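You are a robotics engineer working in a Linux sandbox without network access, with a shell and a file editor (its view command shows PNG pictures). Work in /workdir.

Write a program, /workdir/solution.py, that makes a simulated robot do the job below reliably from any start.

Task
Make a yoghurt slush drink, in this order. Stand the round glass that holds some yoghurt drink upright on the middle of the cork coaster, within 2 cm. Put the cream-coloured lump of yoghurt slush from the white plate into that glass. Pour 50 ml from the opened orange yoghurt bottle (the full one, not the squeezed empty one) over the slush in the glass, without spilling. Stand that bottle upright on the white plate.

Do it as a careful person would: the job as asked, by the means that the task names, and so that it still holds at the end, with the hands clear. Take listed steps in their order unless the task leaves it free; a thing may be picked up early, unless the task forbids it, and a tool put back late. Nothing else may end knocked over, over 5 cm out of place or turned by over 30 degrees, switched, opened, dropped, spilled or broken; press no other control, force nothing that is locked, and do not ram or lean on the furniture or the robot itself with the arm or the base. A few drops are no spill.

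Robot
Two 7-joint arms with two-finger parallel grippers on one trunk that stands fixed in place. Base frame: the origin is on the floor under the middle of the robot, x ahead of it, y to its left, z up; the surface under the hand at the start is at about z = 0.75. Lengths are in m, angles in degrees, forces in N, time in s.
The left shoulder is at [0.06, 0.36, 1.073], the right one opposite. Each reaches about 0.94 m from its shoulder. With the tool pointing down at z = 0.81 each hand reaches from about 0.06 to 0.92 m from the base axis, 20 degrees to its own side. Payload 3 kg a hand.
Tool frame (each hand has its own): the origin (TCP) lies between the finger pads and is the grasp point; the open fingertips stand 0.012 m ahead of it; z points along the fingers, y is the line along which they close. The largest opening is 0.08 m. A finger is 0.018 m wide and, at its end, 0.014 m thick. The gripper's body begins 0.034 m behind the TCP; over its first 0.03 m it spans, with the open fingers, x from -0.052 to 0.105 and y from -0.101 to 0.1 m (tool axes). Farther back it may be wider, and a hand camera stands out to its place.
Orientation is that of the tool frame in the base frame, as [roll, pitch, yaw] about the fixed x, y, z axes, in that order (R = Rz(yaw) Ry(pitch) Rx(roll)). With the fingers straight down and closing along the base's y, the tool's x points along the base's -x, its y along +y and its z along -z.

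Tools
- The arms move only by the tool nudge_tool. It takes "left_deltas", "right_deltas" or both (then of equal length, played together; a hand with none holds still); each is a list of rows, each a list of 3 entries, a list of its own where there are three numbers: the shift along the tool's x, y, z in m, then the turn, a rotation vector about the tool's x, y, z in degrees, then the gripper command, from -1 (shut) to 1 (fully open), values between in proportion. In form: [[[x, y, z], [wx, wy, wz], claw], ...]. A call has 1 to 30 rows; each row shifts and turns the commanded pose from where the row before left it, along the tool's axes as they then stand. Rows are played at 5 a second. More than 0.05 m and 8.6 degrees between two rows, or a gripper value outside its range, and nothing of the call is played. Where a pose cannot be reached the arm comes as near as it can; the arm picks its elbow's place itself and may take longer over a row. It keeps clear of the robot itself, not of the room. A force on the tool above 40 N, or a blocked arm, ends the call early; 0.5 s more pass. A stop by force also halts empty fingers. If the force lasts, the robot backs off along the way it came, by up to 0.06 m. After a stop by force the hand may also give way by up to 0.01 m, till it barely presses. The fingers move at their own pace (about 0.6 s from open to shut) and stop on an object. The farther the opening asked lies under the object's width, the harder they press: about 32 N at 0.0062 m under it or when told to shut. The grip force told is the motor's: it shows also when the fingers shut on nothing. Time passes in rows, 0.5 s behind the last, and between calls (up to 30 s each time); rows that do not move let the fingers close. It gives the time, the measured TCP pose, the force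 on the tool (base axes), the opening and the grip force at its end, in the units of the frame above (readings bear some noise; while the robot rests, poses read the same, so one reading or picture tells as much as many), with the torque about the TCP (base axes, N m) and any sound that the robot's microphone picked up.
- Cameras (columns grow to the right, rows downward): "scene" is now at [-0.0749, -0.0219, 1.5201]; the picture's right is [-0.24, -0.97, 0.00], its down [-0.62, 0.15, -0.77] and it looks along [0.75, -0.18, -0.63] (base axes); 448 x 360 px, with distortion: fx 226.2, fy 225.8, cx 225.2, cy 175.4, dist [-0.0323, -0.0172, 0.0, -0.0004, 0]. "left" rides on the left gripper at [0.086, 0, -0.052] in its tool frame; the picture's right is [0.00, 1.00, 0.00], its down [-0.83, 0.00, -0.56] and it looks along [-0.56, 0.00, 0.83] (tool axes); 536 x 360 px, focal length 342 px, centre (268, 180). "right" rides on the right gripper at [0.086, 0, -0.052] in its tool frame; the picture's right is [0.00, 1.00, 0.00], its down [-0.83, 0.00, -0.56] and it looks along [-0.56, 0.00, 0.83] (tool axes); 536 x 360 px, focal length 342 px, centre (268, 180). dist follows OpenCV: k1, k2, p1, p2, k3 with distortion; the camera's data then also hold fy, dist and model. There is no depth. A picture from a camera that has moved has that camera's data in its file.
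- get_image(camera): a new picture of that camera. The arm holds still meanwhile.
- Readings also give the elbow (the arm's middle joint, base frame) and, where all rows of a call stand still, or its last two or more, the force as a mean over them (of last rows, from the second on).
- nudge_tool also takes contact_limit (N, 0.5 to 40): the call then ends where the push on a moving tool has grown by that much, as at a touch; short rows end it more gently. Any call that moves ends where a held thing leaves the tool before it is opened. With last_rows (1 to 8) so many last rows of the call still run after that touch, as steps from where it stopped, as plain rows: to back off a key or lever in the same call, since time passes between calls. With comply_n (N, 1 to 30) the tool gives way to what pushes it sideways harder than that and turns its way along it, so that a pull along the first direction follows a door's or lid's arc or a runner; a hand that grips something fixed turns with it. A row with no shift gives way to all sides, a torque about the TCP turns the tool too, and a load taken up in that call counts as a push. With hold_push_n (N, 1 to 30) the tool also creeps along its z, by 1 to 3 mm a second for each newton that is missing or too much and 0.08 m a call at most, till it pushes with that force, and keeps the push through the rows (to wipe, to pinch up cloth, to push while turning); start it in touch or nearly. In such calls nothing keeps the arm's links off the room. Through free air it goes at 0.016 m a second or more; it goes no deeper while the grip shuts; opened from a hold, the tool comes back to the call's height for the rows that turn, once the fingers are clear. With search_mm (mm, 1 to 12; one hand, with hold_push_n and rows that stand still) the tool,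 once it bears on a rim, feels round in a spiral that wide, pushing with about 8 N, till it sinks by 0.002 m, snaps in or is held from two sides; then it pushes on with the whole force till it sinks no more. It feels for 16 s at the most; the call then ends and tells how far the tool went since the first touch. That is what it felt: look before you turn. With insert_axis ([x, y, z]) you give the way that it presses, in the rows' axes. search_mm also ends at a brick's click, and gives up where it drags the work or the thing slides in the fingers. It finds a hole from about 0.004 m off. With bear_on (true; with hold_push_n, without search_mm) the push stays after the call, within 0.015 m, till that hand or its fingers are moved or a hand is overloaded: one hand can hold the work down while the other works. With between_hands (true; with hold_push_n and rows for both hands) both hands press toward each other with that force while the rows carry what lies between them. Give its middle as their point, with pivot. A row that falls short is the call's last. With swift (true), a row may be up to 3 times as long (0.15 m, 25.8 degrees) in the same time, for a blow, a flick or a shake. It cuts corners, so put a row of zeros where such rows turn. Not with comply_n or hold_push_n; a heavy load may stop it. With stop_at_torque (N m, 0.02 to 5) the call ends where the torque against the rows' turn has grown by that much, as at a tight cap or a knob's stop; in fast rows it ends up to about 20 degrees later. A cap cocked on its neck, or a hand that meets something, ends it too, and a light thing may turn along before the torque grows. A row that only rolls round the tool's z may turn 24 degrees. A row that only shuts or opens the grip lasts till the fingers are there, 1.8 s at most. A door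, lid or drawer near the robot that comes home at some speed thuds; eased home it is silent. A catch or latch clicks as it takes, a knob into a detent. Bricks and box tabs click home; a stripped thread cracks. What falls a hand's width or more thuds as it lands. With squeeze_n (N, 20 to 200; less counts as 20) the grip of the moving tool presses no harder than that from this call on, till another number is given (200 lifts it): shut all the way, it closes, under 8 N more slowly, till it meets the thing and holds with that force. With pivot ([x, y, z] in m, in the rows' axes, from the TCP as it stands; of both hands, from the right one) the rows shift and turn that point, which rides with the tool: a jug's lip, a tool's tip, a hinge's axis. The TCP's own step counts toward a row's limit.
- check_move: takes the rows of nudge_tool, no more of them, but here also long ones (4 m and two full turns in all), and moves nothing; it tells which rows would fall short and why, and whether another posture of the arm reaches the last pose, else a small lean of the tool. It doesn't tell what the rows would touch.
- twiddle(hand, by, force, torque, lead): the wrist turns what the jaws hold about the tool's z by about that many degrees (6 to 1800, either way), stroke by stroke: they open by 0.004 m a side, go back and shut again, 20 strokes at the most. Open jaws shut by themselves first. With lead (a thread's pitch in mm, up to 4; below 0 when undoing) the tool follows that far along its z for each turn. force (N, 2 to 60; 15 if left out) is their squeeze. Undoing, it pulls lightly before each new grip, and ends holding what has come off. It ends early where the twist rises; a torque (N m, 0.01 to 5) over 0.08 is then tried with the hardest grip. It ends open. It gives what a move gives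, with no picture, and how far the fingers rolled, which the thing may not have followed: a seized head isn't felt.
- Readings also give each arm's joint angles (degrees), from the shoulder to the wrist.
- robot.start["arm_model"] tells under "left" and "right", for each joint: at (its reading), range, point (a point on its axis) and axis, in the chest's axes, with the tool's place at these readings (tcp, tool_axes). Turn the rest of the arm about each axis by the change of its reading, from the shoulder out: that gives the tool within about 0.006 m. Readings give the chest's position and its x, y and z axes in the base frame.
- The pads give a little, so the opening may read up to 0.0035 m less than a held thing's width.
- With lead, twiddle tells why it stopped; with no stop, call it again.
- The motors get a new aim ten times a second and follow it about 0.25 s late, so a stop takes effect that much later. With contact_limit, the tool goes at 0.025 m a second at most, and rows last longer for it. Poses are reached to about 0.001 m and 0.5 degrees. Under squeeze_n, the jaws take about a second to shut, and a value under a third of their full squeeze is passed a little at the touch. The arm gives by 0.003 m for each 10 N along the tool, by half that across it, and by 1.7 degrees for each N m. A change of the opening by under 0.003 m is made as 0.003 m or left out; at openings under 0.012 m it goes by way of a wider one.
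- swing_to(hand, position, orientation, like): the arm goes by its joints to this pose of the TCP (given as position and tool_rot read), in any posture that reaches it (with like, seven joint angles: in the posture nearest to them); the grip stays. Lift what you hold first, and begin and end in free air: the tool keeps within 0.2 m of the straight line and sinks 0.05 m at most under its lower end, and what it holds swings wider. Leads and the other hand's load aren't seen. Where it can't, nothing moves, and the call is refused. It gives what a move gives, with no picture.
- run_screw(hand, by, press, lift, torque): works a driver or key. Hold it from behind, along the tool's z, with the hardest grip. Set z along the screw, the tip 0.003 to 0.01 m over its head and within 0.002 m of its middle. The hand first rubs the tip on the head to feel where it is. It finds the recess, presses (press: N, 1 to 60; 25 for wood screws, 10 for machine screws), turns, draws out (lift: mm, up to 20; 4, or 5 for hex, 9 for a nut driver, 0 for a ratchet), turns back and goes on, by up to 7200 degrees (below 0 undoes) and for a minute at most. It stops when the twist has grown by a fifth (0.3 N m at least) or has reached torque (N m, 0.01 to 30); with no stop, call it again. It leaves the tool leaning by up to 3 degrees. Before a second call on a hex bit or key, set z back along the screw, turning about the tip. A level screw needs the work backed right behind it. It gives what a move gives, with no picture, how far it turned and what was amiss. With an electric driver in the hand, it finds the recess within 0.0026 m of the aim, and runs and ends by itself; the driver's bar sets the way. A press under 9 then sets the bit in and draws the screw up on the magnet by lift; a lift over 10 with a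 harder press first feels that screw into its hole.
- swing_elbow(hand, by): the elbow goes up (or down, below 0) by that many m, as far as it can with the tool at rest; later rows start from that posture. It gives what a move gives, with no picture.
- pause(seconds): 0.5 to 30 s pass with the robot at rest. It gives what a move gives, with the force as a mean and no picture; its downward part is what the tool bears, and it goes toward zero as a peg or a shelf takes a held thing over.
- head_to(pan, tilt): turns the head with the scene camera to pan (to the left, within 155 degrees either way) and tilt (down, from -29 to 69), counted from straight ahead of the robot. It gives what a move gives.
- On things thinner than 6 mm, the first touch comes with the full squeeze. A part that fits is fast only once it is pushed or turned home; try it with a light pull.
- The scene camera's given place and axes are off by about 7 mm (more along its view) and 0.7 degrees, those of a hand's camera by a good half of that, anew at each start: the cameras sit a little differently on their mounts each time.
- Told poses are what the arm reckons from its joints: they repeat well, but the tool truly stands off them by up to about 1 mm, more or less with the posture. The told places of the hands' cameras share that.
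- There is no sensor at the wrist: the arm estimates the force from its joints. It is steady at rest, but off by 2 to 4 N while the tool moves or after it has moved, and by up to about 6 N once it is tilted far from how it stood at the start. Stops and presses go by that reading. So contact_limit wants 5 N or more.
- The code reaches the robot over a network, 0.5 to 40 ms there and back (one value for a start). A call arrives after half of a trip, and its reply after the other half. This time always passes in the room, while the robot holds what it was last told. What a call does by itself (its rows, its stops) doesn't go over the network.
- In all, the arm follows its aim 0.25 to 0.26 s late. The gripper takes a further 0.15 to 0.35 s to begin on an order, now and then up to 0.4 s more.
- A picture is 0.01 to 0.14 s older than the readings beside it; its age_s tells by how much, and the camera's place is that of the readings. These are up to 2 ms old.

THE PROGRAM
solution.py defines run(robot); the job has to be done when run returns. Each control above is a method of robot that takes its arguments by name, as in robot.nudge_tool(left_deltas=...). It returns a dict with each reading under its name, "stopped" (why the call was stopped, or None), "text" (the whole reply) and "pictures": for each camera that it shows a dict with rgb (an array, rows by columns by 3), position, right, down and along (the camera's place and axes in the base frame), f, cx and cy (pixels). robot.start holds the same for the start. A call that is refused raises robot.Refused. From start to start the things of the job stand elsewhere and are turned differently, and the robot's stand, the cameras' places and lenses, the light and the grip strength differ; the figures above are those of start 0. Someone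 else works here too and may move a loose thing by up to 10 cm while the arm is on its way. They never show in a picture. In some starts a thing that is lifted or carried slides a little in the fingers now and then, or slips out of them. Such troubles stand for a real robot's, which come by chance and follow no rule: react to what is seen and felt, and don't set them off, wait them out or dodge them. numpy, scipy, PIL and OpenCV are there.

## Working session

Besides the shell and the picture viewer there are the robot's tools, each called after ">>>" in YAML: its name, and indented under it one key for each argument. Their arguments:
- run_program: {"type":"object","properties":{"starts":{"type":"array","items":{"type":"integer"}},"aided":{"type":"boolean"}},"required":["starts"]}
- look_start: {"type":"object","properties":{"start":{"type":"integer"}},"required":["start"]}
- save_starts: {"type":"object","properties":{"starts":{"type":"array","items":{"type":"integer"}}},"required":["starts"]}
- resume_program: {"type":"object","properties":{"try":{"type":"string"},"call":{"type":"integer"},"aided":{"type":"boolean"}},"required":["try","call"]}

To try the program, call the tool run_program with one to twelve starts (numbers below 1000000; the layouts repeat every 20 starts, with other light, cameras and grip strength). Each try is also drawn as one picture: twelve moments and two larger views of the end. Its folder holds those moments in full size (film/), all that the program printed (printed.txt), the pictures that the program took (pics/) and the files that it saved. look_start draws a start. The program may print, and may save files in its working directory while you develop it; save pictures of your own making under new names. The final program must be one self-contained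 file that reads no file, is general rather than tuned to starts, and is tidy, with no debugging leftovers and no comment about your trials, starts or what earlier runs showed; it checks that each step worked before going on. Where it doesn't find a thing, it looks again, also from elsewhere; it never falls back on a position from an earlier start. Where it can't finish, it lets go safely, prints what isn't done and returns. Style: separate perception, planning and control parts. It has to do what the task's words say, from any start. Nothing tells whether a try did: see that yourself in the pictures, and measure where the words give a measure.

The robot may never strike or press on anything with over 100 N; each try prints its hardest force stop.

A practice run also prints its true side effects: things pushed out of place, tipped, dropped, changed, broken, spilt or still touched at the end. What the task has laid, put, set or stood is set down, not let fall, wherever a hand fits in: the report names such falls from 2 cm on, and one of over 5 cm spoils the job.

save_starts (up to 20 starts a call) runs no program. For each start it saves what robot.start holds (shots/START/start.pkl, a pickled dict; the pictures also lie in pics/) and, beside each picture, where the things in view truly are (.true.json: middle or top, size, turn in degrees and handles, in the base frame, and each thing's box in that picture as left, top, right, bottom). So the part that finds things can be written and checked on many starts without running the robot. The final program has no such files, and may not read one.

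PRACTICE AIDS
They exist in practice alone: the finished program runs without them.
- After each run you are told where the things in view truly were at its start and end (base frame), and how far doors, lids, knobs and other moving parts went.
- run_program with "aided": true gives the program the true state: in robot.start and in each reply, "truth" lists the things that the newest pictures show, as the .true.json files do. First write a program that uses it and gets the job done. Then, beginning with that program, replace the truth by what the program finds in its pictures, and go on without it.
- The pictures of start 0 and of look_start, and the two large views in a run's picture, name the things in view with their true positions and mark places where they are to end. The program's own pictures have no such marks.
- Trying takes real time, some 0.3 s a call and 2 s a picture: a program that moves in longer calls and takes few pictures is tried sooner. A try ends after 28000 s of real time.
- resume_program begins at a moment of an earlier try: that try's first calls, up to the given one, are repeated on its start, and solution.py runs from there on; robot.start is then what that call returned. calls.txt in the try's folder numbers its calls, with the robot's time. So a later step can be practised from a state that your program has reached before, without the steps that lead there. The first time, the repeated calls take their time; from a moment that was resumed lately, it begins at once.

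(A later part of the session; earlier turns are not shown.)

```bash
cd /workdir && cat src/a_head.py && cat dev/x_m.py && cat dev/build.sh && cat src/z_dev.py
```

```text
"""Make a yoghurt slush drink with a two-armed robot.

The glass goes onto the coaster, the slush into the glass, 50 ml of yoghurt drink
over the slush and the bottle onto the plate. The file has five parts: the things,
perception, planning, control and the job itself.

Lengths are in metres and angles in degrees. A pose is [x, y, z, heading, pitch]: the
fingers point along the heading, pitched below the horizontal, with the hand camera on
their upper side (pitch 90 is straight down). The fingers always close horizontally.
"""
import itertools
from dataclasses import dataclass

import cv2
import numpy as np
from scipy import ndimage, optimize
from scipy.spatial import cKDTree
from scipy.spatial.transform import Rotation

TABLE = 0.75
PORTION_ML = 50.0
HANDS = ("left", "right")
UP = np.array([0.0, 0.0, 1.0])
OPEN = 0.08
FINGERTIP = 0.012
CAMERA_PLACE = np.array([0.086, 0.0, -0.052])
CAMERA_PITCH = 34.2


class Failure(Exception):
    """A step cannot be finished."""


class NoWay(Failure):
    """There is no clear way to a thing."""


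def ramp(value, zero, one):
    """Map the range from zero to one onto 0..1, clipped."""
    return np.clip((value - zero) / (one - zero), 0.0, 1.0)


def circle(radius, height, count=24):
    angles = np.linspace(0, 2 * np.pi, count, endpoint=False)
    return np.c_[radius * np.cos(angles), radius * np.sin(angles), np.full(count, height)]


def disc(radius, height):
    return np.vstack([circle(radius, height, 10), circle(radius / 2, height, 5)])


def direction(heading, pitch=0.0):
    """Unit vector along a heading, pitched below the horizontal."""
    heading, pitch = np.broadcast_arrays(np.radians(heading), np.radians(pitch))
    return np.stack([np.cos(pitch) * np.cos(heading), np.cos(pitch) * np.sin(heading), -np.sin(pitch)], -1)


def tool_axes(poses):
    """Rotation matrices of the tool at one or many poses."""
    heading, pitch = poses[..., 3], poses[..., 4]
    x, z = direction(heading, pitch - 90), direction(heading, pitch)
    return np.stack([x, np.cross(z, x), z], -1)


def read_tool(reading, hand):
    """Measured place and axes of a tool."""
    axes = Rotation.from_euler("xyz", reading[hand + "_tool_rot"], degrees=True).as_matrix()
    return np.array(reading[hand + "_position"]), axes


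def gap(a, b):
    """Horizontal distance of two points."""
    return float(np.hypot(a[0] - b[0], a[1] - b[1]))


# ======================================================================================
# The things
# ======================================================================================

@dataclass(frozen=True, eq=False)
class Patch:
    """Points of a thing over which a picture's field has a telling mean."""
    field: str
    points: np.ndarray
    bad: float
    good: float
    floor: float = 0.0


@dataclass(frozen=True, eq=False)
class Ring:
    """A level circle across which a field falls outward by some contrast, or shows a dark line."""
    field: str
    radius: float
    height: float
    contrast: float
    line: bool = False
    share: float = 0.9
    bulge: float = 0.0

    def outline(self, foot, eye):
        """The curve as seen from eye: a bulging ring is the outline of a flattened ball."""
        centre = foot + self.height * UP
        normal = (eye - centre) * [self.bulge, self.bulge, self.radius]
        turn = Rotation.from_rotvec(np.cross(UP, normal) / np.linalg.norm(normal))
        return centre + turn.apply(circle(1.0, 0.0, 90)) * [self.radius, self.radius, self.bulge]


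@dataclass(frozen=True, eq=False)
class Kind:
    """What a round thing looks like. Heights count from its foot."""
    name: str
    profile: tuple
    edge: Ring
    patches: tuple
    seat: float = 0.0

    @property
    def radius(self):
        return max(radius for radius, _ in self.profile)

    @property
    def height(self):
        return self.profile[-1][1]

    def hull(self, foot, margin=0.002):
        """Points around the thing, standing at foot."""
        return foot + np.vstack([circle(radius + margin, z + side * margin)
                                 for radius, z in self.profile for side in (-1, 1)])


GLASS = Kind(
    "glass", ((0.028, 0.0), (0.037, 0.01), (0.040, 0.026), (0.034, 0.07), (0.034, 0.092)),
    Ring("light", 0.032, 0.091, 0.2, line=True, share=0.5),
    (Patch("cream", disc(0.024, 0.02), 0.4, 0.8), Patch("cream", circle(0.056, 0.02), 0.7, 0.3),
     Patch("light", disc(0.015, 0.02), 4.2, 4.6)))
COASTER = Kind(
    "coaster", ((0.05, 0.0), (0.05, 0.006)),
    Ring("warm", 0.05, 0.005, 0.08),
    (Patch("cork", circle(0.045, 0.006), 0.3, 0.7), Patch("cork", circle(0.06, 0.003), 0.6, 0.25),
     Patch("cork", disc(0.034, 0.006), 0.5, 0.9)), seat=0.006)
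PLATE = Kind(
    "plate", ((0.05, 0.0), (0.085, 0.02)),
    Ring("pale", 0.085, 0.02, 0.15),
    (Patch("white", circle(0.072, 0.016), 0.4, 0.8),), seat=0.006)
LUMP = Kind(
    "lump of slush", ((0.012, 0.0), (0.025, 0.01), (0.029, 0.022), (0.024, 0.032), (0.012, 0.042)),
    Ring("warm", 0.0295, 0.021, 0.03, bulge=0.017),
    (Patch("cream", disc(0.02, 0.026), 0.4, 0.8), Patch("cream", circle(0.04, 0.022), 0.6, 0.25),
     Patch("rough", disc(0.01, 0.036), 0.018, 0.04), Patch("orange", circle(0.036, 0.022), 0.15, 0.03, floor=0.3)))
BOTTLE = Kind(
    "opened bottle", ((0.018, 0.0), (0.023, 0.03), (0.0235, 0.097)),
    Ring("shaded cream", 0.0215, 0.097, 0.35),
    (Patch("cream", disc(0.015, 0.097), 0.4, 0.8), Patch("cream", circle(0.029, 0.097), 0.7, 0.35),
     Patch("rough", disc(0.009, 0.097), 0.04, 0.02, floor=0.3),
     Patch("orange", np.vstack([circle(0.021, z, 12) for z in (0.03, 0.05, 0.07)]), 0.0, 0.1, floor=0.7)))
KINDS = (GLASS, COASTER, PLATE, LUMP, BOTTLE)

BOTTLE_LIP = 0.0217
BOTTLE_BORE = ((0.0155, 0.002), (0.017, 0.012), (0.0203, 0.028), (0.019, 0.045), (0.0204, 0.061), (0.0204, 0.097))


def bore_at(depth):
    """The bottle's inner radius at a depth under its lip."""
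    radii, heights = np.array(BOTTLE_BORE).T
    return np.interp(BOTTLE.height - depth, heights, radii)


@dataclass(frozen=True, eq=False)
class Grip:
    """How a thing is held: the height of the grip, its width and force, and the tool's pitches, best first."""
    kind: Kind
    height: float
    width: float
    force: float
    pitches: tuple


GRIPS = {grip.kind: grip for grip in (
    Grip(GLASS, 0.078, 0.070, 28, (95, 103, 110, 85, 75)),
    Grip(LUMP, 0.026, 0.0575, 20, (90, 98)),
    Grip(BOTTLE, 0.078, 0.043, 20, (38, 30, 46)))}
BOTTLE_FROM_ABOVE = Grip(BOTTLE, 0.078, 0.043, 20, (90, 100, 80, 70))



from sys import modules as _m
_SC = {  # keyed by the layout's plate/coaster place: (after method, its kind or None, kinds shifted, shift, stop when)
 0: ('survey', None, [GLASS], (-0.07, -0.06), 'glass'),
 1: ('survey', None, [COASTER], (0.06, -0.07), 'glass'),
 2: ('confirm', COASTER, [COASTER], (-0.04, -0.03), 'glass'),
 3: ('confirm', GLASS, [GLASS], (-0.035, 0.0), 'glass'),
 4: ('survey', None, [LUMP, PLATE], (-0.03, 0.09), 'lump'),
 5: ('survey', None, [BOTTLE], (-0.08, 0.05), 'bottle'),
 6: ('gauge', None, [BOTTLE], (-0.05, -0.05), 'bottle'),
 7: ('gauge', None, [PLATE], (0.0, 0.095), 'plate'),
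}
import os as _os
_run0 = run
def run(robot):
    c = [t for t in robot.start['truth'] if t['name'] == 'coaster'][0]['centre']
    idx = min(_CO, key=lambda i: gap(_CO[i], c)); name, arg, kinds, shift, stop = _SC[idx]
    f = getattr(Job, name); done = []
    def g(self, *a):
        r = f(self, *a)
        if not done and (arg is None or a[0] is arg):
            done.append(1)
            for k in kinds: self.world.feet[k] = self.world.feet[k] + np.r_[shift, 0]
            _log('DISTURB', idx, [k.name for k in kinds], shift)
        return r
    setattr(Job, name, g)
    ns = Job.next_step
    def nxt(self):
        if stop == 'glass' and self.stands_on(GLASS, COASTER, 0.007): return None
        if stop == 'lump' and self.load is GRIPS[LUMP]: return None
        if stop in ('bottle', 'plate'): self.lump_in = True
        if stop == 'bottle' and self.load is GRIPS[BOTTLE]: return None
        if stop == 'plate':
            self.pouring_over = True
            if self.load and any('plate' in x for x in _seen): return None
        return ns(self)
    _seen = []; s0 = Job.search
    def s1(self, kind, around): s0(self, kind, around); _seen.append(kind.name); print('found', kind.name, _err(kind, self.world.feet[kind]))
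    Job.search = s1; Job.next_step = nxt
    _run0(robot)
_CO = {0: [0.58, 0.002], 1: [0.35, 0.136], 2: [0.565, 0.09], 3: [0.746, 0.036], 4: [0.649, -0.069], 5: [0.658, -0.002], 6: [0.368, 0.17], 7: [0.556, 0.094]}
#!/bin/bash
cd /workdir
cat src/a_head.py src/b_perception.py src/c_planning.py src/d_control.py src/e_job.py > clean.py
if [ "$1" = clean ]; then cp clean.py solution.py; else cat clean.py src/z_dev.py $1 > solution.py; fi
python -m py_compile solution.py && wc -l solution.py


# ---- development hooks
import pickle as _pk, time as _time, traceback as _tb
_logf = open('log.txt', 'w')
_T = {}
_KEY={GLASS:'round glass',COASTER:'coaster',PLATE:'side plate',LUMP:'lump of yoghurt slush',BOTTLE:'opened yoghurt bottle'}
np.set_printoptions(precision=3, suppress=True, linewidth=220)
def _log(*a): print(*a, file=_logf, flush=True)
_J = []
def _wrap(cls, name, after):
    f = getattr(cls, name)
    def g(self, *a, **k):
        t = _time.process_time()
        r = f(self, *a, **k)
        after(self, r, a, _time.process_time() - t)
        return r
    setattr(cls, name, g)
_N = [0]
def _picture(self, hand):
    r = self.robot.get_image(camera=hand); _N[0] += 1
    _T.update({t['name']: t for t in r.get('truth', [])})
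    j = _J[0]
    _pk.dump(dict(pic=r['pictures'][hand], hand=hand, truth=dict(_T), read={k: v for k, v in self.reading.items() if k not in ('pictures', 'truth', 'arm_model')},
                  load=j.load and j.load.kind.name, feet=j.world and {k.name: v for k, v in j.world.feet.items()}, by=[f.name for f in _tb.extract_stack()[-6:-1]]), open(f'p{_N[0]:02d}.pkl', 'wb'))
    return r['pictures'][hand]
Body.picture = _picture
def _err(kind, foot):
    t = _T.get(_KEY[kind]); return ((foot - np.array(t['centre']))[:2] * 1e3).round(1) if t else ''
_wrap(Job, '__init__', lambda s, r, a, t: (_J.append(s), _pk.dump(s.start, open('start.pkl', 'wb'))))
_wrap(World, '__init__', lambda s, r, a, t: (_pk.dump(({k.name: v for k, v in a[0].items()}, a[1]), open('world.pkl', 'wb')), _log('world', {k.name: (v, _err(k, v)) for k, v in s.feet.items()}, 'back', s.back)))
_wrap(Job, 'spot', lambda s, r, a, t: _log(f'  p{_N[0]} spot', a[0].name, a[2], r and (round(r.score, 2), r.foot, _err(a[0], r.foot))))
_wrap(Planner, 'plans', lambda s, r, a, t: _log(f'  plans {a[0]} n={len(r)} {t:.1f}s', r and round(r[0].cost, 2)))
_wrap(Arm, 'can_follow', lambda s, r, a, t: r or _log('  check fails', s.hand, a[0][3:, 3].round(), _CK[0]))
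_CK = [0]
def _would(self, hand, rows):
    reply = self.robot.check_move(**{hand + "_deltas": rows}); _CK[0] = (len(rows), reply['text'][:200])
    return not any("would fall short" in key for key in reply)
Body.would_reach = _would
_wrap(Job, 'best_plan', lambda s, r, a, t: _log('PLAN', s.arm.hand, r and (float(round(r.cost, 2)), r.choices.tolist(), 'z', r.route[:, 2]), _time.strftime('%H:%M:%S')))
def _nudged(s, r, a, t):
    h = a[0]; q = s.reading
    _log(f"    t{q['time_s']} {h[0]} n{len(a[1])}", q[h + '_position'], 'w', q[h + '_grip_width'], 'F', q[h + '_ft_force'], 'q', np.round(q[h + '_joint angles']).astype(int).tolist(), (r or '')[:110], *[v for k, v in q.items() if 'sound' in k or 'heard' in k])
_wrap(Body, 'nudge', _nudged)
_wrap(Job, 'check_grip', lambda s, r, a, t: _log(f'MEASURE p{_N[0]} mouth', (s.mouth - nominal_mouth(s.arm.pose[4])) * 1e3, f'{t:.1f}s'))
def _spy(name):
    f = globals()[name]
    def g(*a):
        r = f(*a); _log(f'MEASURE p{_N[0]}', name, r); return r
    globals()[name] = g
for _n in ('find_level', 'shows_sloshing', 'shows_slush', 'find_mouth'): _spy(_n)
_wrap(Job, 'gauge', lambda s, r, a, t: _log(f'MEASURE p{_N[0]} gauge {s.drink_depth * 1e3:.1f} fill {s.fill:.1f} tilt {tilt_that_keeps(s.fill - 50):.1f}'))
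```

```bash
cd /workdir && cat src/c_planning.py src/d_control.py
```

```text
# ======================================================================================
# Planning
# ======================================================================================

HEADINGS = tuple(np.arange(-180.0, 180.0, 15.0))
MAX_TILT = 80.0


class World:
    """Where the things of the job stand, and how far any point is from all the rest."""

    CORNER = np.array([-0.1, -0.9, TABLE])
    CELL = np.array([0.005, 0.005, 0.01])
    CELLS = (260, 370, 56)
    TRUNK_RADIUS = 0.16

    def __init__(self, feet, points):
        self.feet = feet
        self.marks = cKDTree(points[:, :2])
        self.back = np.percentile(points[:, 0], 99.5)
        points = points[points[:, 2] > TABLE + 0.014]
        for kind, foot in feet.items():
            beside = np.linalg.norm((points - foot)[:, :2], axis=1) > kind.radius + 0.015
            points = points[beside | (points[:, 2] > foot[2] + kind.height + 0.04)]
        for reach, count in ((0.012, 15), (0.05, 40)):
            points = points[cKDTree(points).query(points, [count])[0][:, 0] < reach]
        cells = np.rint((points - self.CORNER) / self.CELL).astype(int)
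        cells = cells[np.all((cells >= 0) & (cells < self.CELLS), 1)]
        tops = np.full(self.CELLS[:2], -1)
        np.maximum.at(tops, (cells[:, 0], cells[:, 1]), cells[:, 2])
        free = np.arange(self.CELLS[2]) > tops[..., None]
        self.distance = ndimage.distance_transform_edt(free, self.CELL).astype(np.float32)

    def seat(self, place):
        """The height at which a thing stands at this place."""
        return TABLE + max(kind.seat * (gap(self.feet[kind], place) < kind.radius) for kind in (COASTER, PLATE))

    def seat_on(self, kind):
        return self.feet[kind] + kind.seat * UP

    def open_place(self):
        """The barest place on the table between the plate, the coaster and the bottle."""
        corners = (PLATE, COASTER, BOTTLE)
        shares = np.array([(a, b, 20 - a - b) for a in range(21) for b in range(21 - a)]) / 20
        places = shares @ [self.feet[kind][:2] for kind in corners]
        rooms = [np.linalg.norm(places - self.feet[kind][:2], axis=1) - kind.radius for kind in corners]
        return np.r_[places[np.min(rooms + [self.marks.query(places)[0]], 0).argmax()], TABLE]

    def clearance(self, centres, radii, ignore=()):
        """The least gap between each set of balls and the things around."""
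        cells = np.moveaxis((centres - self.CORNER) / self.CELL, -1, 0)
        gaps = ndimage.map_coordinates(self.distance, cells, order=1, mode="nearest")
        gaps = np.minimum(gaps, np.linalg.norm(centres[..., :2], axis=-1) - self.TRUNK_RADIUS)
        gaps = np.minimum(gaps, self.back - centres[..., 0])
        for kind in GRIPS:
            if kind in self.feet and kind not in ignore:
                offsets = centres - self.feet[kind]
                beside = np.maximum(np.linalg.norm(offsets[..., :2], axis=-1) - kind.radius, 0)
                gaps = np.minimum(gaps, np.hypot(beside, np.maximum(offsets[..., 2] - kind.height, 0)))
        return (gaps - radii).min(-1)


class Kinematics:
    """An arm's joints and links, for many postures at once."""

    def __init__(self, start, hand):
        model = start["arm_model"][hand]
        chest, origin = np.array(start["chest axes"]), np.array(start["chest position"])
        self.zero = np.array(model["at"])
        self.low, self.high = np.array(model["range"]).T
        self.points = np.array(model["point"]) @ chest + origin
        axes = np.array(model["axis"]) @ chest
        self.axes = axes / np.linalg.norm(axes, axis=1, keepdims=True)
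        self.tcp = np.array(model["tcp"]) @ chest + origin
        self.tool = Rotation.from_matrix((np.array(model["tool_axes"]) @ chest).T).as_matrix()

    def forward(self, joints):
        """The tool's place and axes, and each joint's point and axis."""
        turn, shift = np.eye(3)[None], np.zeros((len(joints), 3))
        points, axes = [], []
        for point, axis, angles in zip(self.points, self.axes, np.radians(joints - self.zero).T):
            points.append(turn @ point + shift)
            turn = turn @ Rotation.from_rotvec(angles[:, None] * axis).as_matrix()
            axes.append(turn @ axis)
            shift = points[-1] - turn @ point
        return turn @ self.tcp + shift, turn @ self.tool, np.stack(points, 1), np.stack(axes, 1)

    def follow(self, joints, poses):
        """Go on to nearby poses with little motion of the joints. Gives joints, misses and joint points."""
        goal, middle, half = tool_axes(poses), (self.low + self.high) / 2, (self.high - self.low) / 2
        for rounds_left in range(3, -1, -1):
            place, tool, points, axes = self.forward(joints)
            miss = np.c_[poses[:, :3] - place, 0.15 * np.cross(tool, goal, axis=1).sum(2)]
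            if not rounds_left:
                return joints, np.linalg.norm(miss, axis=1), points
            jacobian = np.concatenate([np.cross(axes, place[:, None] - points), 0.3 * axes], 2)
            shy = -0.1 * (rounds_left == 3) * ((joints - middle) / half) ** 7
            needed = (miss - np.einsum("nj,njk->nk", shy, jacobian))[..., None]
            step = jacobian @ np.linalg.solve(jacobian.transpose(0, 2, 1) @ jacobian + 2e-4 * np.eye(6), needed)
            joints = np.clip(joints + np.degrees(np.clip(shy + step[..., 0], -0.5, 0.5)), self.low, self.high)

    def margin(self, joints):
        return np.minimum(joints - self.low, self.high - joints).min(-1)


def hand_balls(opening):
    """Balls [x, y, z, radius] in the tool's frame that cover the hand."""
    fingers = [(0, side * (opening / 2 + y), z, radius) for side in (-1, 1)
               for y, z, radius in ((0.007, 0.003, 0.011), (0.012, -0.012, 0.013), (0.015, -0.026, 0.013))]
    palm = [(0, y, z, radius) for y in np.linspace(-0.078, 0.078, 6) for z, radius in ((-0.056, 0.026), (-0.08, 0.033))]
    camera = [(0.092, 0, -0.067, 0.027), (0.06, 0, -0.08, 0.025), (-0.04, 0, -0.067, 0.028)]
    wrist = [(0, 0, -0.12, 0.055), (0, 0.06, -0.13, 0.035), (0, -0.06, -0.13, 0.035), (0, 0, -0.165, 0.06),
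             (0, 0, -0.21, 0.06)]
    return np.array(fingers + palm + camera + wrist)


def between(paths, reach=0.04, turn=12.0):
    """Paths [path, pose, 5] with more poses filled in, so that no step is longer than given."""
    parts = [paths[:, :1]]
    for first, last in zip(np.moveaxis(paths[:, :-1], 1, 0), np.moveaxis(paths[:, 1:], 1, 0)):
        step = last - first
        count = int(np.ceil(max(np.linalg.norm(step[:, :3], axis=1).max() / reach, abs(step[:, 3:]).max() / turn)))
        parts.append(first[:, None] + step[:, None] * np.linspace(0, 1, count + 1)[1:, None])
    return np.concatenate(parts, 1)


def raised(pose, by):
    return pose + np.r_[by * UP, 0, 0]


def look_pose(point, heading, pitch, distance=0.24, slant=30.0):
    """A pose from which the hand's camera sees a point from above, looking back by no more than slant."""
    pose = np.r_[np.zeros(3), heading, pitch]
    sight = direction(heading, min(pitch + CAMERA_PITCH - 6, 90 + slant))
    pose[:3] = point - distance * sight - tool_axes(pose) @ CAMERA_PLACE
    return pose


def grasp_poses(grip, foot, heading, pitch):
    """Where to look at a thing from, where the fingers are just over it, and where they grasp it."""
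    grasp = np.r_[foot + grip.height * UP, heading, pitch]
    slope = max(pitch, 65)
    rise = grip.kind.height - grip.height + FINGERTIP + 0.02
    over = grasp - np.r_[direction(heading, slope) * rise / np.sin(np.radians(slope)), 0, 0]
    return look_pose(foot + grip.kind.height * UP, heading, min(pitch, 92)), over, grasp


def pick_leg(grip, foot, heading, pitch):
    look, over, grasp = grasp_poses(grip, foot, heading, pitch)
    return np.array([look, over, grasp, raised(grasp, 0.04)])


def stand_leg(grip, foot, heading, pitch):
    look, over, down = grasp_poses(grip, foot, heading, pitch)
    return np.array([raised(down, 0.065), raised(down, 0.04), down, over, look])


def drop_in_leg(glass, heading, pitch):
    """Bring the fingertips down to the rim of the glass, and leave again."""
    rim = glass + GLASS.height * UP
    low, look = np.r_[rim + (FINGERTIP + 0.003) * UP, heading, pitch], look_pose(rim, heading, pitch, 0.19)
    return np.array([look, raised(low, 0.05), low, raised(low, 0.03), look])


def dip_leg(glass, heading, pitch):
    """Bring the fingertips down into the glass, onto the floating slush, and leave again."""
    look, near, low, *_ = drop_in_leg(glass, heading, pitch)
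    return np.array([look, near, low, raised(low, -0.044), near, look])


def pour_pose(glass, mouth, heading, pitch, tilt):
    """The pose that holds the bottle tilted, its lip inside the rim and its wall just clear of it.

    The mouth is given in the tool's frame; at the tilt 0 the bottle hangs upright beside the glass.
    The lip goes farthest in at the tilts where a thin stream clings to the wall.
    """
    inset, angle = np.interp(tilt, [18, 27, 45, 60], [0.018, 0.025, 0.025, 0.019]), np.radians(max(tilt, 1))
    height = min(0.075, (inset * np.cos(angle) + 0.002) / np.sin(angle))
    back = GLASS.profile[-1][0] - np.interp(tilt, [0, 18], [-0.03, inset])
    lip = glass + (GLASS.height + height) * UP - back * direction(heading)
    pose = np.r_[np.zeros(3), heading, pitch + tilt]
    pose[:3] = lip - BOTTLE.radius * direction(heading, tilt) - tool_axes(pose) @ mouth
    return pose


def pour_leg(glass, mouth, heading, pitch, tilt):
    poses = [pour_pose(glass, mouth, heading, pitch, angle) for angle in (0, 18, 40, tilt, 40, 18, 0)]
    return np.array([raised(poses[0], 0.05)] + poses)


def nominal_mouth(pitch):
    """Where the mouth of a freshly grasped bottle is in the tool's frame."""
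    return (BOTTLE.height - GRIPS[BOTTLE].height) * UP @ tool_axes(np.r_[np.zeros(3), 0, pitch])


def bottle_holds(depth):
    """Millilitres in the upright bottle when the drink stands at a depth under its lip."""
    depths = np.linspace(depth, BOTTLE.height - BOTTLE_BORE[0][1], 200)
    return 1e6 * np.ptp(depths) * np.pi * np.mean(bore_at(depths) ** 2)


def bottle_keeps(tilt):
    """Millilitres that stay in the bottle at a tilt."""
    depths = np.linspace(0, BOTTLE.height - BOTTLE_BORE[0][1], 200)
    radii = bore_at(depths)
    shores = np.clip((radii[0] - depths / np.tan(np.radians(tilt))) / radii, -1, 1)
    return 1e6 * np.ptp(depths) * np.mean(radii ** 2 * (np.arccos(shores) - shores * np.sqrt(1 - shores ** 2)))


def tilt_that_keeps(millilitres):
    tilts = np.arange(MAX_TILT, 0, -1)
    return float(np.interp(millilitres, [bottle_keeps(tilt) for tilt in tilts], tilts))


@dataclass(frozen=True)
class Stage:
    """A stretch of work: leg(heading, pitch) gives its poses. With a load the tool keeps its pitch."""
    leg: object
    target: Kind = None
    load: Grip = None
    pitches: tuple = ()
    headings: tuple = HEADINGS


@dataclass(frozen=True, eq=False)
class Plan:
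    """A heading and a pitch for each stage, and the path through all of them."""
    cost: float
    choices: np.ndarray
    path: np.ndarray

    @property
    def route(self):
        """The way to the first stage."""
        return self.path[1:4]


class Planner:
    """Chooses headings, pitches and heights that keep the arm within its range and clear of things."""

    HEIGHTS = (0.0, 0.13, 0.17, 0.22, 0.28, 0.36, 0.45)
    ROOM = 0.03
    BEAM = 90

    def __init__(self, start, world):
        self.world = world
        self.arms = {hand: Kinematics(start, hand) for hand in HANDS}

    def plans(self, hand, pose, joints, stages):
        """All good ways for a hand through the stages, best first."""
        paths, choices, joints, costs = pose[None, None], np.zeros((1, 0, 2)), joints[None], np.zeros(1)
        for stage in stages:
            parents, options, legs, leg_costs = self._options(stage, paths[:, -1])
            if not len(parents):
                return []
            routes, route_costs = self._routes(stage, paths[parents, -1], legs[:, 0])
            joints, arm_costs = self._track(hand, stage, joints[parents], np.hstack([routes, legs]))
            costs = costs[parents] + leg_costs + route_costs + arm_costs
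            kept = [index for index in np.argsort(costs)[:self.BEAM] if np.isfinite(costs[index])]
            if not kept:
                return []
            paths = np.hstack([paths[parents], routes[:, 1:], legs[:, 1:]])[kept]
            choices = np.hstack([choices[parents], options[:, None]])[kept]
            joints, costs = joints[kept], costs[kept]
        return [Plan(*fields) for fields in zip(costs, choices, paths)]

    def _crowding(self, clearance):
        return np.where(clearance > 0.002, 3 * ramp(clearance, self.ROOM, 0) ** 2, np.inf)

    def _clearance(self, stage, paths, ignore=()):
        """The least gap between the hand with its load and the things around, along each path."""
        poses = between(paths, 0.03, 15)
        balls = hand_balls(OPEN)
        centres = poses[..., None, :3] + balls[:, :3] @ np.swapaxes(tool_axes(poses), -1, -2)
        clearance = self.world.clearance(centres, balls[:, 3], ignore)
        if stage.load:
            kind = stage.load.kind
            axis = direction(poses[..., 3], poses[..., 4] - poses[:, :1, 4] - 90)
            heights = np.linspace(0.7 * kind.radius, kind.height - 0.7 * kind.radius, 3) - stage.load.height
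            centres = poses[..., None, :3] + heights[:, None] * axis[..., None, :]
            clearance = np.minimum(clearance, self.world.clearance(centres, kind.radius, tuple(ignore) + (kind,)))
        return clearance.min(1)

    def _options(self, stage, ends):
        """The clear legs of a stage, paired with the paths that they can follow and turned either way round."""
        pitches = np.unique(ends[:, 4]) if stage.load else stage.pitches
        choices = np.array(list(itertools.product(stage.headings, pitches)))
        legs = np.array([stage.leg(heading, pitch) for heading, pitch in choices])
        costs = self._crowding(self._clearance(stage, legs, (stage.target,)))
        if not stage.load:
            costs += abs(choices[:, 1] - pitches[0]) / 60
        laps = 360 * (np.round(ends[:, 3] / 360)[:, None, None] + np.array([-1, 0, 1]))
        usable = (abs(choices[:, 0, None] + laps - ends[:, 3, None, None]) < 280) & np.isfinite(costs)[:, None]
        if stage.load:
            usable &= (choices[:, 1] == ends[:, 4, None])[..., None]
        parents, chosen, lap = np.nonzero(usable)
        choices, legs = choices[chosen], legs[chosen]
        choices[:, 0] += laps[parents, 0, lap]
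        legs[..., 3] += laps[parents, 0, lap, None]
        return parents, choices, legs, costs[chosen]

    def _routes(self, stage, starts, goals):
        """Up, across and down between poses, no higher than needed."""
        best, costs = np.zeros((len(starts), 4, 5)), np.full(len(starts), np.inf)
        ignore = (stage.load.kind,) if stage.load else ()
        for height in self.HEIGHTS:
            todo = np.flatnonzero(costs > height)
            if not len(todo):
                break
            routes = np.stack([starts, starts, goals, goals], 1)[todo]
            routes[:, 1:3, 2] = np.maximum(routes[:, 1:3, 2], TABLE + height)
            at_start = self._clearance(stage, routes[:, :1], ignore)
            allowance = np.maximum(0.008 - at_start, 0)
            new_costs = self._crowding(self._clearance(stage, routes, ignore) + allowance) + height
            better = new_costs <= costs[todo]
            best[todo[better]], costs[todo[better]] = routes[better], new_costs[better]
        return best, costs

    def _track(self, hand, stage, joints, paths):
        """Follow paths with the arm's model. Gives the joints at their ends and what they cost."""
        arm = self.arms[hand]
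        misses, margins, clearances, travel = [], [], [], 0.0
        for poses in np.moveaxis(between(paths, 0.06, 15), 1, 0)[1:]:
            previous = joints
            joints, miss, points = arm.follow(joints, poses)
            forearm = points[:, 5, None] + np.linspace(0, 1, 6)[:, None] * (points[:, 3] - points[:, 5])[:, None]
            clearances.append(np.minimum(self.world.clearance(forearm, 0.075, (stage.load and stage.load.kind,)),
                                         forearm[..., 2].min(1) - TABLE - 0.075))
            misses.append(miss)
            margins.append(arm.margin(joints))
            travel = travel + abs(joints - previous).sum(1)
        costs = 2 * ramp(np.min(margins, 0), 25, 0) ** 2 + self._crowding(np.min(clearances, 0)) + travel / 1500
        return joints, np.where(np.max(misses, 0) < 0.003, costs, np.inf)


# ======================================================================================
# Control
# ======================================================================================

class Setback(Exception):
    """Something went otherwise than planned, and the step has to be taken up again."""


@dataclass(frozen=True)
class Pace:
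    """Top speed, acceleration and turning speed of a move."""
    speed: float
    acceleration: float
    turning: float


BRISK = Pace(0.22, 0.7, 40.0)
GENTLE = Pace(0.14, 0.25, 30.0)
POURING = Pace(0.14, 0.25, 17.0)
ROW_TIME = 0.2
MAX_ROWS = 30


class Body:
    """The robot's calls and its newest readings."""

    def __init__(self, robot):
        self.robot, self.reading = robot, robot.start

    def nudge(self, hand, rows, **options):
        self.reading = self.robot.nudge_tool(**{hand + "_deltas": rows}, **options)
        return self.reading["stopped"]

    def pause(self, seconds):
        self.reading = self.robot.pause(seconds=seconds)

    def picture(self, hand):
        return self.robot.get_image(camera=hand)["pictures"][hand]

    def would_reach(self, hand, rows):
        reply = self.robot.check_move(**{hand + "_deltas": rows})
        return not any("would fall short" in key for key in reply)


class Arm:
    """Moves one hand along poses and works its fingers."""

    def __init__(self, body, hand):
        self.body, self.hand = body, hand
        self.claw = 1.0
        place, axes = self.tool()
        heading = np.degrees(np.arctan2(axes[0, 1], -axes[1, 1]))
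        pitch = np.degrees(np.arctan2(-axes[2, 2], axes[:, 2] @ direction(heading)))
        self.pose = np.r_[place, heading, pitch]

    def tool(self):
        return read_tool(self.body.reading, self.hand)

    @property
    def joints(self):
        return np.array(self.body.reading[self.hand + "_joint angles"])

    @property
    def opening(self):
        return self.body.reading[self.hand + "_grip_width"]

    def rows(self, poses):
        """Rows that lead from the measured pose through these poses."""
        place, axes = self.tool()
        rows = []
        for pose, goal in zip(poses, tool_axes(poses)):
            turn = Rotation.from_matrix(axes.T @ goal).as_rotvec(degrees=True)
            rows.append([(axes.T @ (pose[:3] - place)).tolist(), turn.tolist(), self.claw])
            place, axes = pose[:3], goal
        return rows

    def can_follow(self, path):
        """Ask the robot whether the arm reaches along a path, as far as one question goes."""
        poses = between(path[None], 0.5, 60)[0]
        steps = abs(np.diff(poses, axis=0))
        fits = (np.cumsum(np.linalg.norm(steps[:, :3], axis=1)) < 3.9) & (np.cumsum(steps[:, 3:].sum(1)) < 700)
        return self.body.would_reach(self.hand, self.rows(poses[1:][fits][:MAX_ROWS]))

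    def sweep(self, poses, pace):
        """Move through poses in one smooth go, or in several if it takes long."""
        path = np.vstack([self.pose, poses])
        steps = np.diff(path, axis=0)
        lengths = np.linalg.norm(steps[:, :3], axis=1)
        times = np.r_[0, np.cumsum(np.maximum(lengths / pace.speed, np.hypot(*steps[:, 3:].T) / pace.turning))]
        parts = int(np.pi / 2 * times[-1] / (MAX_ROWS * ROW_TIME)) + 1
        duration = max(np.pi / 2 * times[-1] / parts, np.pi * np.sqrt(lengths.sum() / parts / (2 * pace.acceleration)))
        eased = (1 - np.cos(np.linspace(0, np.pi, int(duration / ROW_TIME) + 2)[1:])) / 2
        for part in range(parts):
            self._play(np.array([np.interp((part + eased) * times[-1] / parts, times, values) for values in path.T]).T)

    def go(self, poses, pace):
        """Move to each pose in turn, coming to rest at each."""
        for pose in np.atleast_2d(poses):
            if abs(pose - self.pose).max() > 2e-4:
                self.sweep([pose], pace)

    def feel_toward(self, pose, step=0.002, force=6.0):
        """Creep straight to a pose. Tells whether something was touched on the way."""
        count = min(MAX_ROWS, int(np.linalg.norm((pose - self.pose)[:3]) / step) + 1)
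        return self._play(np.linspace(self.pose, pose, count + 1)[1:], contact_limit=force)

    def _play(self, poses, **options):
        stopped = self.body.nudge(self.hand, self.rows(poses), **options)
        place, axes = self.tool()
        turns = Rotation.from_matrix(axes.T @ tool_axes(poses)).magnitude()
        misses = np.linalg.norm(poses[:, :3] - place, axis=1) + 0.2 * turns
        if not stopped and misses[-1] < 0.015:
            self.pose = poses[-1]
            return False
        self.pose = np.r_[place, poses[misses.argmin(), 3:]]
        if stopped and "contact_limit" in options:
            return True
        raise Setback(f"the {self.hand} arm did not get through a move ({stopped or 'it fell short'})")

    def _set_fingers(self, claw, **options):
        self.claw = claw
        self.body.nudge(self.hand, [[[0, 0, 0], [0, 0, 0], claw]] * 3, **options)
        for _ in range(6):
            before = self.opening
            self.body.pause(0.5)
            if abs(self.opening - before) < 0.0005:
                break

    def close(self, force):
        self._set_fingers(-1.0, squeeze_n=force)

    def open(self):
        self._set_fingers(1.0)
```

```bash
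cd /workdir && cat src/b_perception.py
```

```text
# ======================================================================================
# Perception
# ======================================================================================

class Pinhole:
    """The geometry of a picture: the camera's place, its right, down and along axes, and its lens."""

    def __init__(self, position, axes, picture):
        self.position, self.axes = position, axes
        self.focal = picture["f"]
        self.centre = np.array([picture["cx"], picture["cy"]]) - 0.5
        self.shape = picture["rgb"].shape[:2]

    def project(self, points):
        local = (points - self.position) @ self.axes
        return self.centre + self.focal * local[..., :2] / np.maximum(local[..., 2:], 1e-3)

    def on_level(self, pixels, z):
        """Where the rays through pixels meet the height z."""
        rays = np.c_[(pixels - self.centre) / self.focal, np.ones(len(pixels))] @ self.axes.T
        return self.position + rays * ((z - self.position[2]) / np.minimum(rays[:, 2], -1e-3))[:, None]

    def homography(self, z):
        """The map from [x, y, 1] at the height z to the picture."""
        lens = np.array([[self.focal, 0, self.centre[0]], [0, self.focal, self.centre[1]], [0, 0, 1]])
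        return lens @ self.axes.T @ np.c_[np.eye(3)[:, :2], z * UP - self.position]

    def pixel_size(self, point):
        return np.linalg.norm(point - self.position) / self.focal


def told_axes(picture):
    return np.array([picture["right"], picture["down"], picture["along"]]).T


def sample(image, pixels):
    """Interpolated values at pixels; NaN outside of the picture."""
    return ndimage.map_coordinates(image, [pixels[..., 1], pixels[..., 0]], order=1, cval=np.nan)


class HandCamera:
    """A hand's camera, with its colour cast and its true place on the mount."""

    def __init__(self, start, hand):
        picture = start["pictures"][hand]
        place, axes = read_tool(start, hand)
        self.told = Pinhole(axes.T @ (picture["position"] - place), axes.T @ told_axes(picture), picture)
        self.mount = self.told
        self.gains = np.ones(3)

    def calibrate(self, pictures):
        """Balance the colours on the table top and align the camera with the open fingers."""
        pixels = np.vstack([picture["rgb"][::4, ::4].reshape(-1, 3) for picture in pictures])
        logs = np.log(pixels[(pixels.max(1) < 250) & (pixels.min(1) > 60)].astype(float))
        self.gains = np.exp(np.median(logs - logs.mean(1, keepdims=True), 0))
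        light = np.log(np.mean([picture["rgb"].mean(2) for picture in pictures], 0) + 10)
        points, brighter = self._finger_edges()

        def mount(error):
            roll = Rotation.from_rotvec([0, 0, error[3] / 100]).as_matrix()
            return Pinhole(self.told.position + error[:3] / 1000, self.told.axes @ roll, pictures[0])

        def misfit(error, step):
            camera = mount(error)
            rise = sample(light, camera.project(points + step * brighter))
            rise -= sample(light, camera.project(points - step * brighter))
            return -np.nansum(np.tanh(rise / 0.6))

        shifts = itertools.product(*[np.arange(-12.0, 13.0, 2.0)] * 3, [0.0])
        error = min(map(np.array, shifts), key=lambda shift: misfit(shift, 0.0015))
        for step in (0.001, 0.0004):
            simplex = error + 1000 * step * np.vstack([np.zeros(4), np.eye(4)])
            error = optimize.minimize(misfit, error, (step,), "Nelder-Mead", options={"initial_simplex": simplex}).x
        self.mount = mount(error)

    @staticmethod
    def _finger_edges():
        """Points on the edges of the dark pads and white backs of the fingers, and their brighter sides."""
        pad, back, tip = OPEN / 2 + 0.0095, OPEN / 2 + 0.0145, 0.0106
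        edges = [(pad, z, 1, 0) for z in np.linspace(-0.003, 0.009, 14)]
        edges += [(back, z, -1, 0) for z in np.linspace(-0.003, 0.008, 6)]
        edges += [(y, tip, 0, 1) for y in np.linspace(OPEN / 2 + 0.001, pad - 0.0015, 12)]
        edges += [(y, tip, 0, -1) for y in np.linspace(pad + 0.001, back - 0.0015, 5)]
        both = np.array([(0.009, side * y, z, 0, side * dy, dz) for side in (-1, 1) for y, z, dy, dz in edges])
        return both[:, :3], both[:, 3:]

    def view(self, picture, opening=OPEN, blockers=()):
        """Make a view of a picture, leaving out the fingers (unless no opening is given) and other bodies."""
        axes = told_axes(picture) @ self.told.axes.T
        place = picture["position"] - axes @ self.told.position
        camera = Pinhole(place + axes @ self.mount.position, axes @ self.mount.axes, picture)
        bodies = list(blockers)
        if opening is not None:
            corners = itertools.product((-0.013, 0.011), (-0.002, 0.018), (-0.03, 0.014))
            finger = np.array([(x, opening / 2 + y + (y > 0) * (z < 0) * 0.025, z) for x, y, z in corners])
            bodies += [place + finger * [1, side, 1] @ axes.T for side in (-1, 1)]
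        hidden = np.zeros(camera.shape, np.uint8)
        for body in bodies:
            cv2.fillConvexPoly(hidden, cv2.convexHull(camera.project(body).clip(-9e3, 9e3).astype(np.int32)), 1)
        return View(camera.position, camera.axes, picture, self.gains, hidden > 0)


class View(Pinhole):
    """A picture, split into fields that tell colours and texture. Hidden pixels are NaN."""

    def __init__(self, position, axes, picture, gains, hidden):
        super().__init__(position, axes, picture)
        self.hidden = hidden
        self.grey = picture["rgb"].astype(np.float32).mean(2)
        image = cv2.GaussianBlur(picture["rgb"].astype(np.float32), (0, 0), 0.8)
        clipped = ramp(image.min(2, keepdims=True), 235, 252)
        image = (image / (gains + clipped * (1 - gains)) + 3).astype(np.float32)
        light = np.log(image.mean(2) + 10)
        warm, hue = self._tint(image)
        broad_warm, broad_hue = self._tint(cv2.GaussianBlur(image, (0, 0), 1.5))
        brown = ramp(broad_hue, 0.24, 0.33) * ramp(broad_hue, 0.72, 0.62)
        fields = {
            "light": light,
            "warm": warm,
            "pale": light + 6 * np.clip(warm, -0.02, 0.03),
            "shaded cream": 6 * np.clip(warm, 0, 0.1) - light,
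            "white": ramp(abs(warm), 0.06, 0.04) * ramp(light, 4.1, 4.5),
            "cream": ramp(warm, 0.03, 0.05) * ramp(warm, 0.16, 0.13) * ramp(hue, -0.4, -0.1) * ramp(hue, 0.45, 0.33),
            "cork": ramp(broad_warm, 0.1, 0.14) * ramp(broad_warm, 0.33, 0.28) * brown,
            "orange": ramp(warm, 0.15, 0.22) * brown,
            "rough": cv2.blur(abs(light - cv2.GaussianBlur(light, (0, 0), 2.0)), (5, 5)),
        }
        self.fields = {name: np.where(hidden, np.nan, field).astype(np.float32) for name, field in fields.items()}

    @staticmethod
    def _tint(image):
        """How far each pixel leans from blue to red, and whether toward yellow (0) or red (1)."""
        red, green, blue = np.moveaxis(image, 2, 0)
        return (red - blue) / image.sum(2), (red - green) / np.maximum(red - blue, 1.0)

    def read(self, field, feet, points):
        """Nearest values of a field at the points of a thing, for many places of its foot."""
        bases, offsets = (feet - self.position) @ self.axes, points @ self.axes
        local = bases.astype(np.float32)[:, None] + offsets.astype(np.float32)
        pixels = np.rint(self.centre + self.focal * local[..., :2] / np.maximum(local[..., 2:], 1e-3)).astype(int)
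        inside = np.all((pixels >= 0) & (pixels < self.shape[::-1]), -1)
        pixels[~inside] = 0
        return np.where(inside, self.fields[field][pixels[..., 1], pixels[..., 0]], np.nan)


def seen_mean(values):
    """Row means over the values in view; NaN where none is."""
    seen = np.isfinite(values).sum(1)
    return np.where(seen > 0, np.nansum(values, 1) / np.maximum(seen, 1), np.nan)


def match_patch(view, patch, feet):
    quality = ramp(seen_mean(view.read(patch.field, feet, patch.points)), patch.bad, patch.good)
    return patch.floor + (1 - patch.floor) * np.nan_to_num(quality, nan=0.9)


def match_ring(view, ring, feet, cover):
    """How well a ring shows for many places of the foot, if the part cover of it has to be in view."""
    step = max(0.003, 2.5 * view.pixel_size(np.median(feet, 0)))

    def values(offset):
        return view.read(ring.field, feet, circle(ring.radius + offset, ring.height, 40))

    if ring.line:
        response = np.minimum(values(-step), values(step)) - np.minimum(values(-step / 4), values(step / 4))
    else:
        response = values(-step) - values(step)
    shown = np.nan_to_num(seen_mean(np.clip(response / ring.contrast, -0.3, 1)))
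    return shown / ring.share * ramp(np.isfinite(response).mean(1), cover - 0.2, cover)


def trace_edge(view, ring, points, reach):
    """Look across a round curve for its edge: the pixels found, the curve's normals and the edge's strength."""
    pixels = view.project(points)
    tangents = np.gradient(pixels, axis=0)
    normals = tangents[:, ::-1] * [1, -1] / np.linalg.norm(tangents, axis=1, keepdims=True)
    normals *= np.sign(np.sum((pixels - pixels.mean(0)) * normals))
    half = int(round(4 * (max(2.0, 0.002 / view.pixel_size(points.mean(0))) if ring.line else 1.5)))
    offsets = np.arange(-int(4 * reach) - half, int(4 * reach) + half + 1) / 4
    across = sample(view.fields[ring.field], pixels[:, None] + offsets[:, None] * normals[:, None])
    inner, middle, outer = across[:, :-2 * half], across[:, half:-half], across[:, 2 * half:]
    response = (inner + outer) / 2 - middle - abs(inner - outer) / 4 if ring.line else inner - outer
    seen = np.isfinite(response).all(1)
    response = np.nan_to_num(response)
    best = response.argmax(1)
    strength = np.where(seen, ramp(response.max(1), 0.25 * ring.contrast, ring.contrast), 0)
    return pixels + offsets[half:-half][best, None] * normals, normals, strength


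def fit_curve(view, ring, curve, guess, reaches=(5, 3, 2)):
    """Fit the parameters of curve(parameters) to a ring's edge. Gives them and the share of the curve that fits."""
    for reach in reaches:
        found, normals, strength = trace_edge(view, ring, curve(guess), reach)

        def misses(parameters):
            return np.sum((view.project(curve(parameters)) - found) * normals, 1)

        guess = optimize.least_squares(lambda p: np.r_[misses(p) * strength, 30 * (p - guess)], guess,
                                       loss="cauchy", f_scale=0.7, x_scale=0.001).x
    return guess, float(np.mean(strength * (abs(misses(guess)) < 1.5)))


@dataclass(frozen=True)
class Sighting:
    foot: np.ndarray
    score: float


def find(view, kind, z, near=None, within=np.inf, cover=0.9):
    """The best match of a thing with its foot at the height z, or None."""
    rows, columns = np.mgrid[-40:view.shape[0] + 40:2, -40:view.shape[1] + 40:2]
    feet = view.on_level(np.c_[columns.ravel(), rows.ravel()], z + kind.edge.height) - kind.edge.height * UP
    feet = feet[np.linalg.norm(feet - view.position, axis=1) < 0.85]
    if near is not None:
        feet = feet[np.linalg.norm((feet - near)[:, :2], axis=1) < within]
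    rim = view.read(kind.edge.field, feet, circle(kind.edge.radius, kind.edge.height, 8))
    feet = feet[np.isfinite(rim).mean(1) > cover - 0.3]
    scores = np.ones(len(feet))
    for patch in kind.patches:
        scores = scores * match_patch(view, patch, feet)
        feet, scores = feet[scores > 0.25], scores[scores > 0.25]
    if not len(feet):
        return None
    scores = scores * match_ring(view, kind.edge, feet, cover)
    foot = feet[scores.argmax()]
    outline = kind.edge.outline(foot, view.position) - foot
    reach = max(4.0, 0.004 / view.pixel_size(foot + kind.edge.height * UP))
    place, _ = fit_curve(view, kind.edge, lambda xy: outline + np.r_[xy, z], foot[:2], (reach, reach, 3))
    return Sighting(np.r_[place, z], min(1.0, float(scores.max())))


def agree(sightings):
    """The place on which the sightings of several views agree best, or None."""
    sightings = [sighting for sighting in sightings if sighting and sighting.score > 0.3]
    groups = [[other for other in sightings if gap(other.foot, one.foot) < 0.015] for one in sightings]
    groups = [group for group in groups if len(group) > 1 and max(sighting.score for sighting in group) > 0.5]
    if not groups:
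        return None
    best = max(groups, key=lambda group: sum(sighting.score ** 4 for sighting in group))
    return np.average([sighting.foot for sighting in best], 0, [sighting.score for sighting in best])


def stereo_points(view, others):
    """Points on the edges and marks of whatever stands on the table, by a sweep over heights."""
    def detail(one):
        light = np.log(one.grey + 15)
        return np.where(one.hidden, 0, cv2.GaussianBlur(light, (0, 0), 0.8) - cv2.GaussianBlur(light, (0, 0), 2.5))

    def local(image):
        return cv2.blur(image, (7, 7))

    own, details = detail(view), [detail(other) for other in others]
    energy = local(own * own)
    grain = 4 * np.percentile(energy[~view.hidden], 30) + 1.2e-4
    best, heights = np.zeros_like(own), np.zeros_like(own)
    drop = view.position[2] - TABLE
    baseline = max(np.linalg.norm(other.position - view.position) for other in others)
    for z in view.position[2] - 1 / np.arange(1 / (drop + 0.03), 1 / (drop - 0.33), 0.7 / (view.focal * baseline)):
        score = np.ones_like(own)
        for other, image in zip(others, details):
            warp = other.homography(z) @ np.linalg.inv(view.homography(z))
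            moved = cv2.warpPerspective(image, warp, own.shape[::-1], flags=cv2.INTER_LINEAR | cv2.WARP_INVERSE_MAP)
            score = np.minimum(score, 2 * local(own * moved) / (energy + local(moved * moved) + grain))
        heights[score > best] = z
        best = np.maximum(best, score)
    rows, columns = np.nonzero((best > 0.72) & (own * own > 0.5 * energy))
    points = view.on_level(np.c_[columns, rows], heights[rows, columns])
    return points[cKDTree(points).query_ball_point(points, 0.008, return_length=True) >= 12]


def places_around(point):
    offsets = np.arange(-0.007, 0.0071, 0.0005)
    return point + np.array(list(itertools.product(offsets, offsets, [0.0])))


def shows_slush(view, glass):
    """Whether the drink in a glass has a rough patch near its middle, as with the lump in it."""
    roughness = view.read("rough", places_around(glass), np.vstack([disc(0.009, 0.038), disc(0.006, 0.038)]))
    return np.mean(roughness > 0.014, 1).max() > 0.85


def shows_sloshing(first, second, glass):
    """Whether two views from one place differ more over the drink in a glass than around it."""
    change = cv2.GaussianBlur(first.fields["light"] - second.fields["light"], (0, 0), 1.0)

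    def spread(radii, height):
        return np.nanstd(sample(change, first.project(glass + np.vstack([circle(r, height, 60) for r in radii]))))

    return spread(np.arange(0.005, 0.03, 0.003), 0.05) > 0.03 + spread(np.arange(0.06, 0.08, 0.003), 0.02)


def fall_across(view, field, centres, arc):
    """How much a field falls outward across a level arc, for many places of its centre."""
    step = 2 * view.pixel_size(centres[0]) * arc / np.linalg.norm(arc, axis=1, keepdims=True)
    return view.read(field, centres, arc - step) - view.read(field, centres, arc + step)


def match_drink(view, centres, arc, contrast=0.02):
    """How well the drink ends at an arc, for many places of its centre."""
    return np.nan_to_num(seen_mean(np.tanh(fall_across(view, "warm", centres, arc) / contrast)))


def gauge_bottle(view, mouth):
    """How deep under the lip the drink stands, or None. Seen aslant, it shows from the near lip to the far wall."""
    away = np.degrees(np.arctan2(*(mouth - view.position)[1::-1]))
    mouths, depths = places_around(mouth), np.arange(0.0025, 0.035, 0.0002)
    lips = match_drink(view, mouths, -BOTTLE_LIP * direction(away + np.linspace(-65, 65, 60)), 0.04)
    levels = mouths[lips.argmax()] - depths[:, None] * UP
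    shores = match_drink(view, levels, bore_at(0.0) * direction(away + np.linspace(-40, 40, 60)))
    return depths[shores.argmax()] if min(lips.max(), shores.max()) > 0.55 else None


def shore_in_sight(view, mouth, depth):
    """The part of the drink's edge, at a depth under the lip, that shows through the bottle's mouth."""
    shore, eye = circle(bore_at(depth), 0.0, 90), view.position - mouth
    in_mouth = eye + (shore - depth * UP - eye) * eye[2] / (eye[2] + depth)
    return shore[np.linalg.norm(in_mouth, axis=1) < BOTTLE_LIP - 0.0005]


def find_mouth(view, mouth, depth):
    """Where the mouth of the held bottle is, which may have slid down, or None. The drink's depth is known."""
    lip, matches = circle(BOTTLE_LIP, 0.0, 90), []
    for slide in np.arange(-0.004, 0.04, 0.001):
        mouths, shore = places_around(mouth - slide * UP), shore_in_sight(view, mouth - slide * UP, depth)
        edge = np.hypot(fall_across(view, "warm", mouths, lip) / 0.04, fall_across(view, "light", mouths, lip) / 0.3)
        scores = (np.nan_to_num(seen_mean(np.tanh(edge))) + match_drink(view, mouths - depth * UP, shore)) / 2
        matches.append((scores.max(), mouths[scores.argmax()]))
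    score, mouth = max(matches, key=lambda match: match[0])
    return mouth if score > 0.55 else None


def find_level(view, mouth):
    """How deep under the lip of the held bottle the drink stands, or None: it is an even, dark and warm disc."""
    depths, scores = np.arange(0.003, 0.085, 0.001), []
    for depth in depths:
        centres, shore = places_around(mouth - depth * UP), shore_in_sight(view, mouth, depth)
        edge = fall_across(view, "warm", centres, shore) / 0.03 - fall_across(view, "light", centres, shore) / 0.2
        score = seen_mean(np.tanh(edge))
        for field, contrast in (("warm", 0.05), ("light", 0.4)):
            unevenness = abs(view.read(field, centres, 0.88 * shore) - view.read(field, centres, 0.6 * shore))
            score -= seen_mean(np.tanh(unevenness / contrast))
        scores.append(np.nan_to_num(score).max())
    return depths[np.argmax(scores)] if max(scores) > 0.33 else None
```

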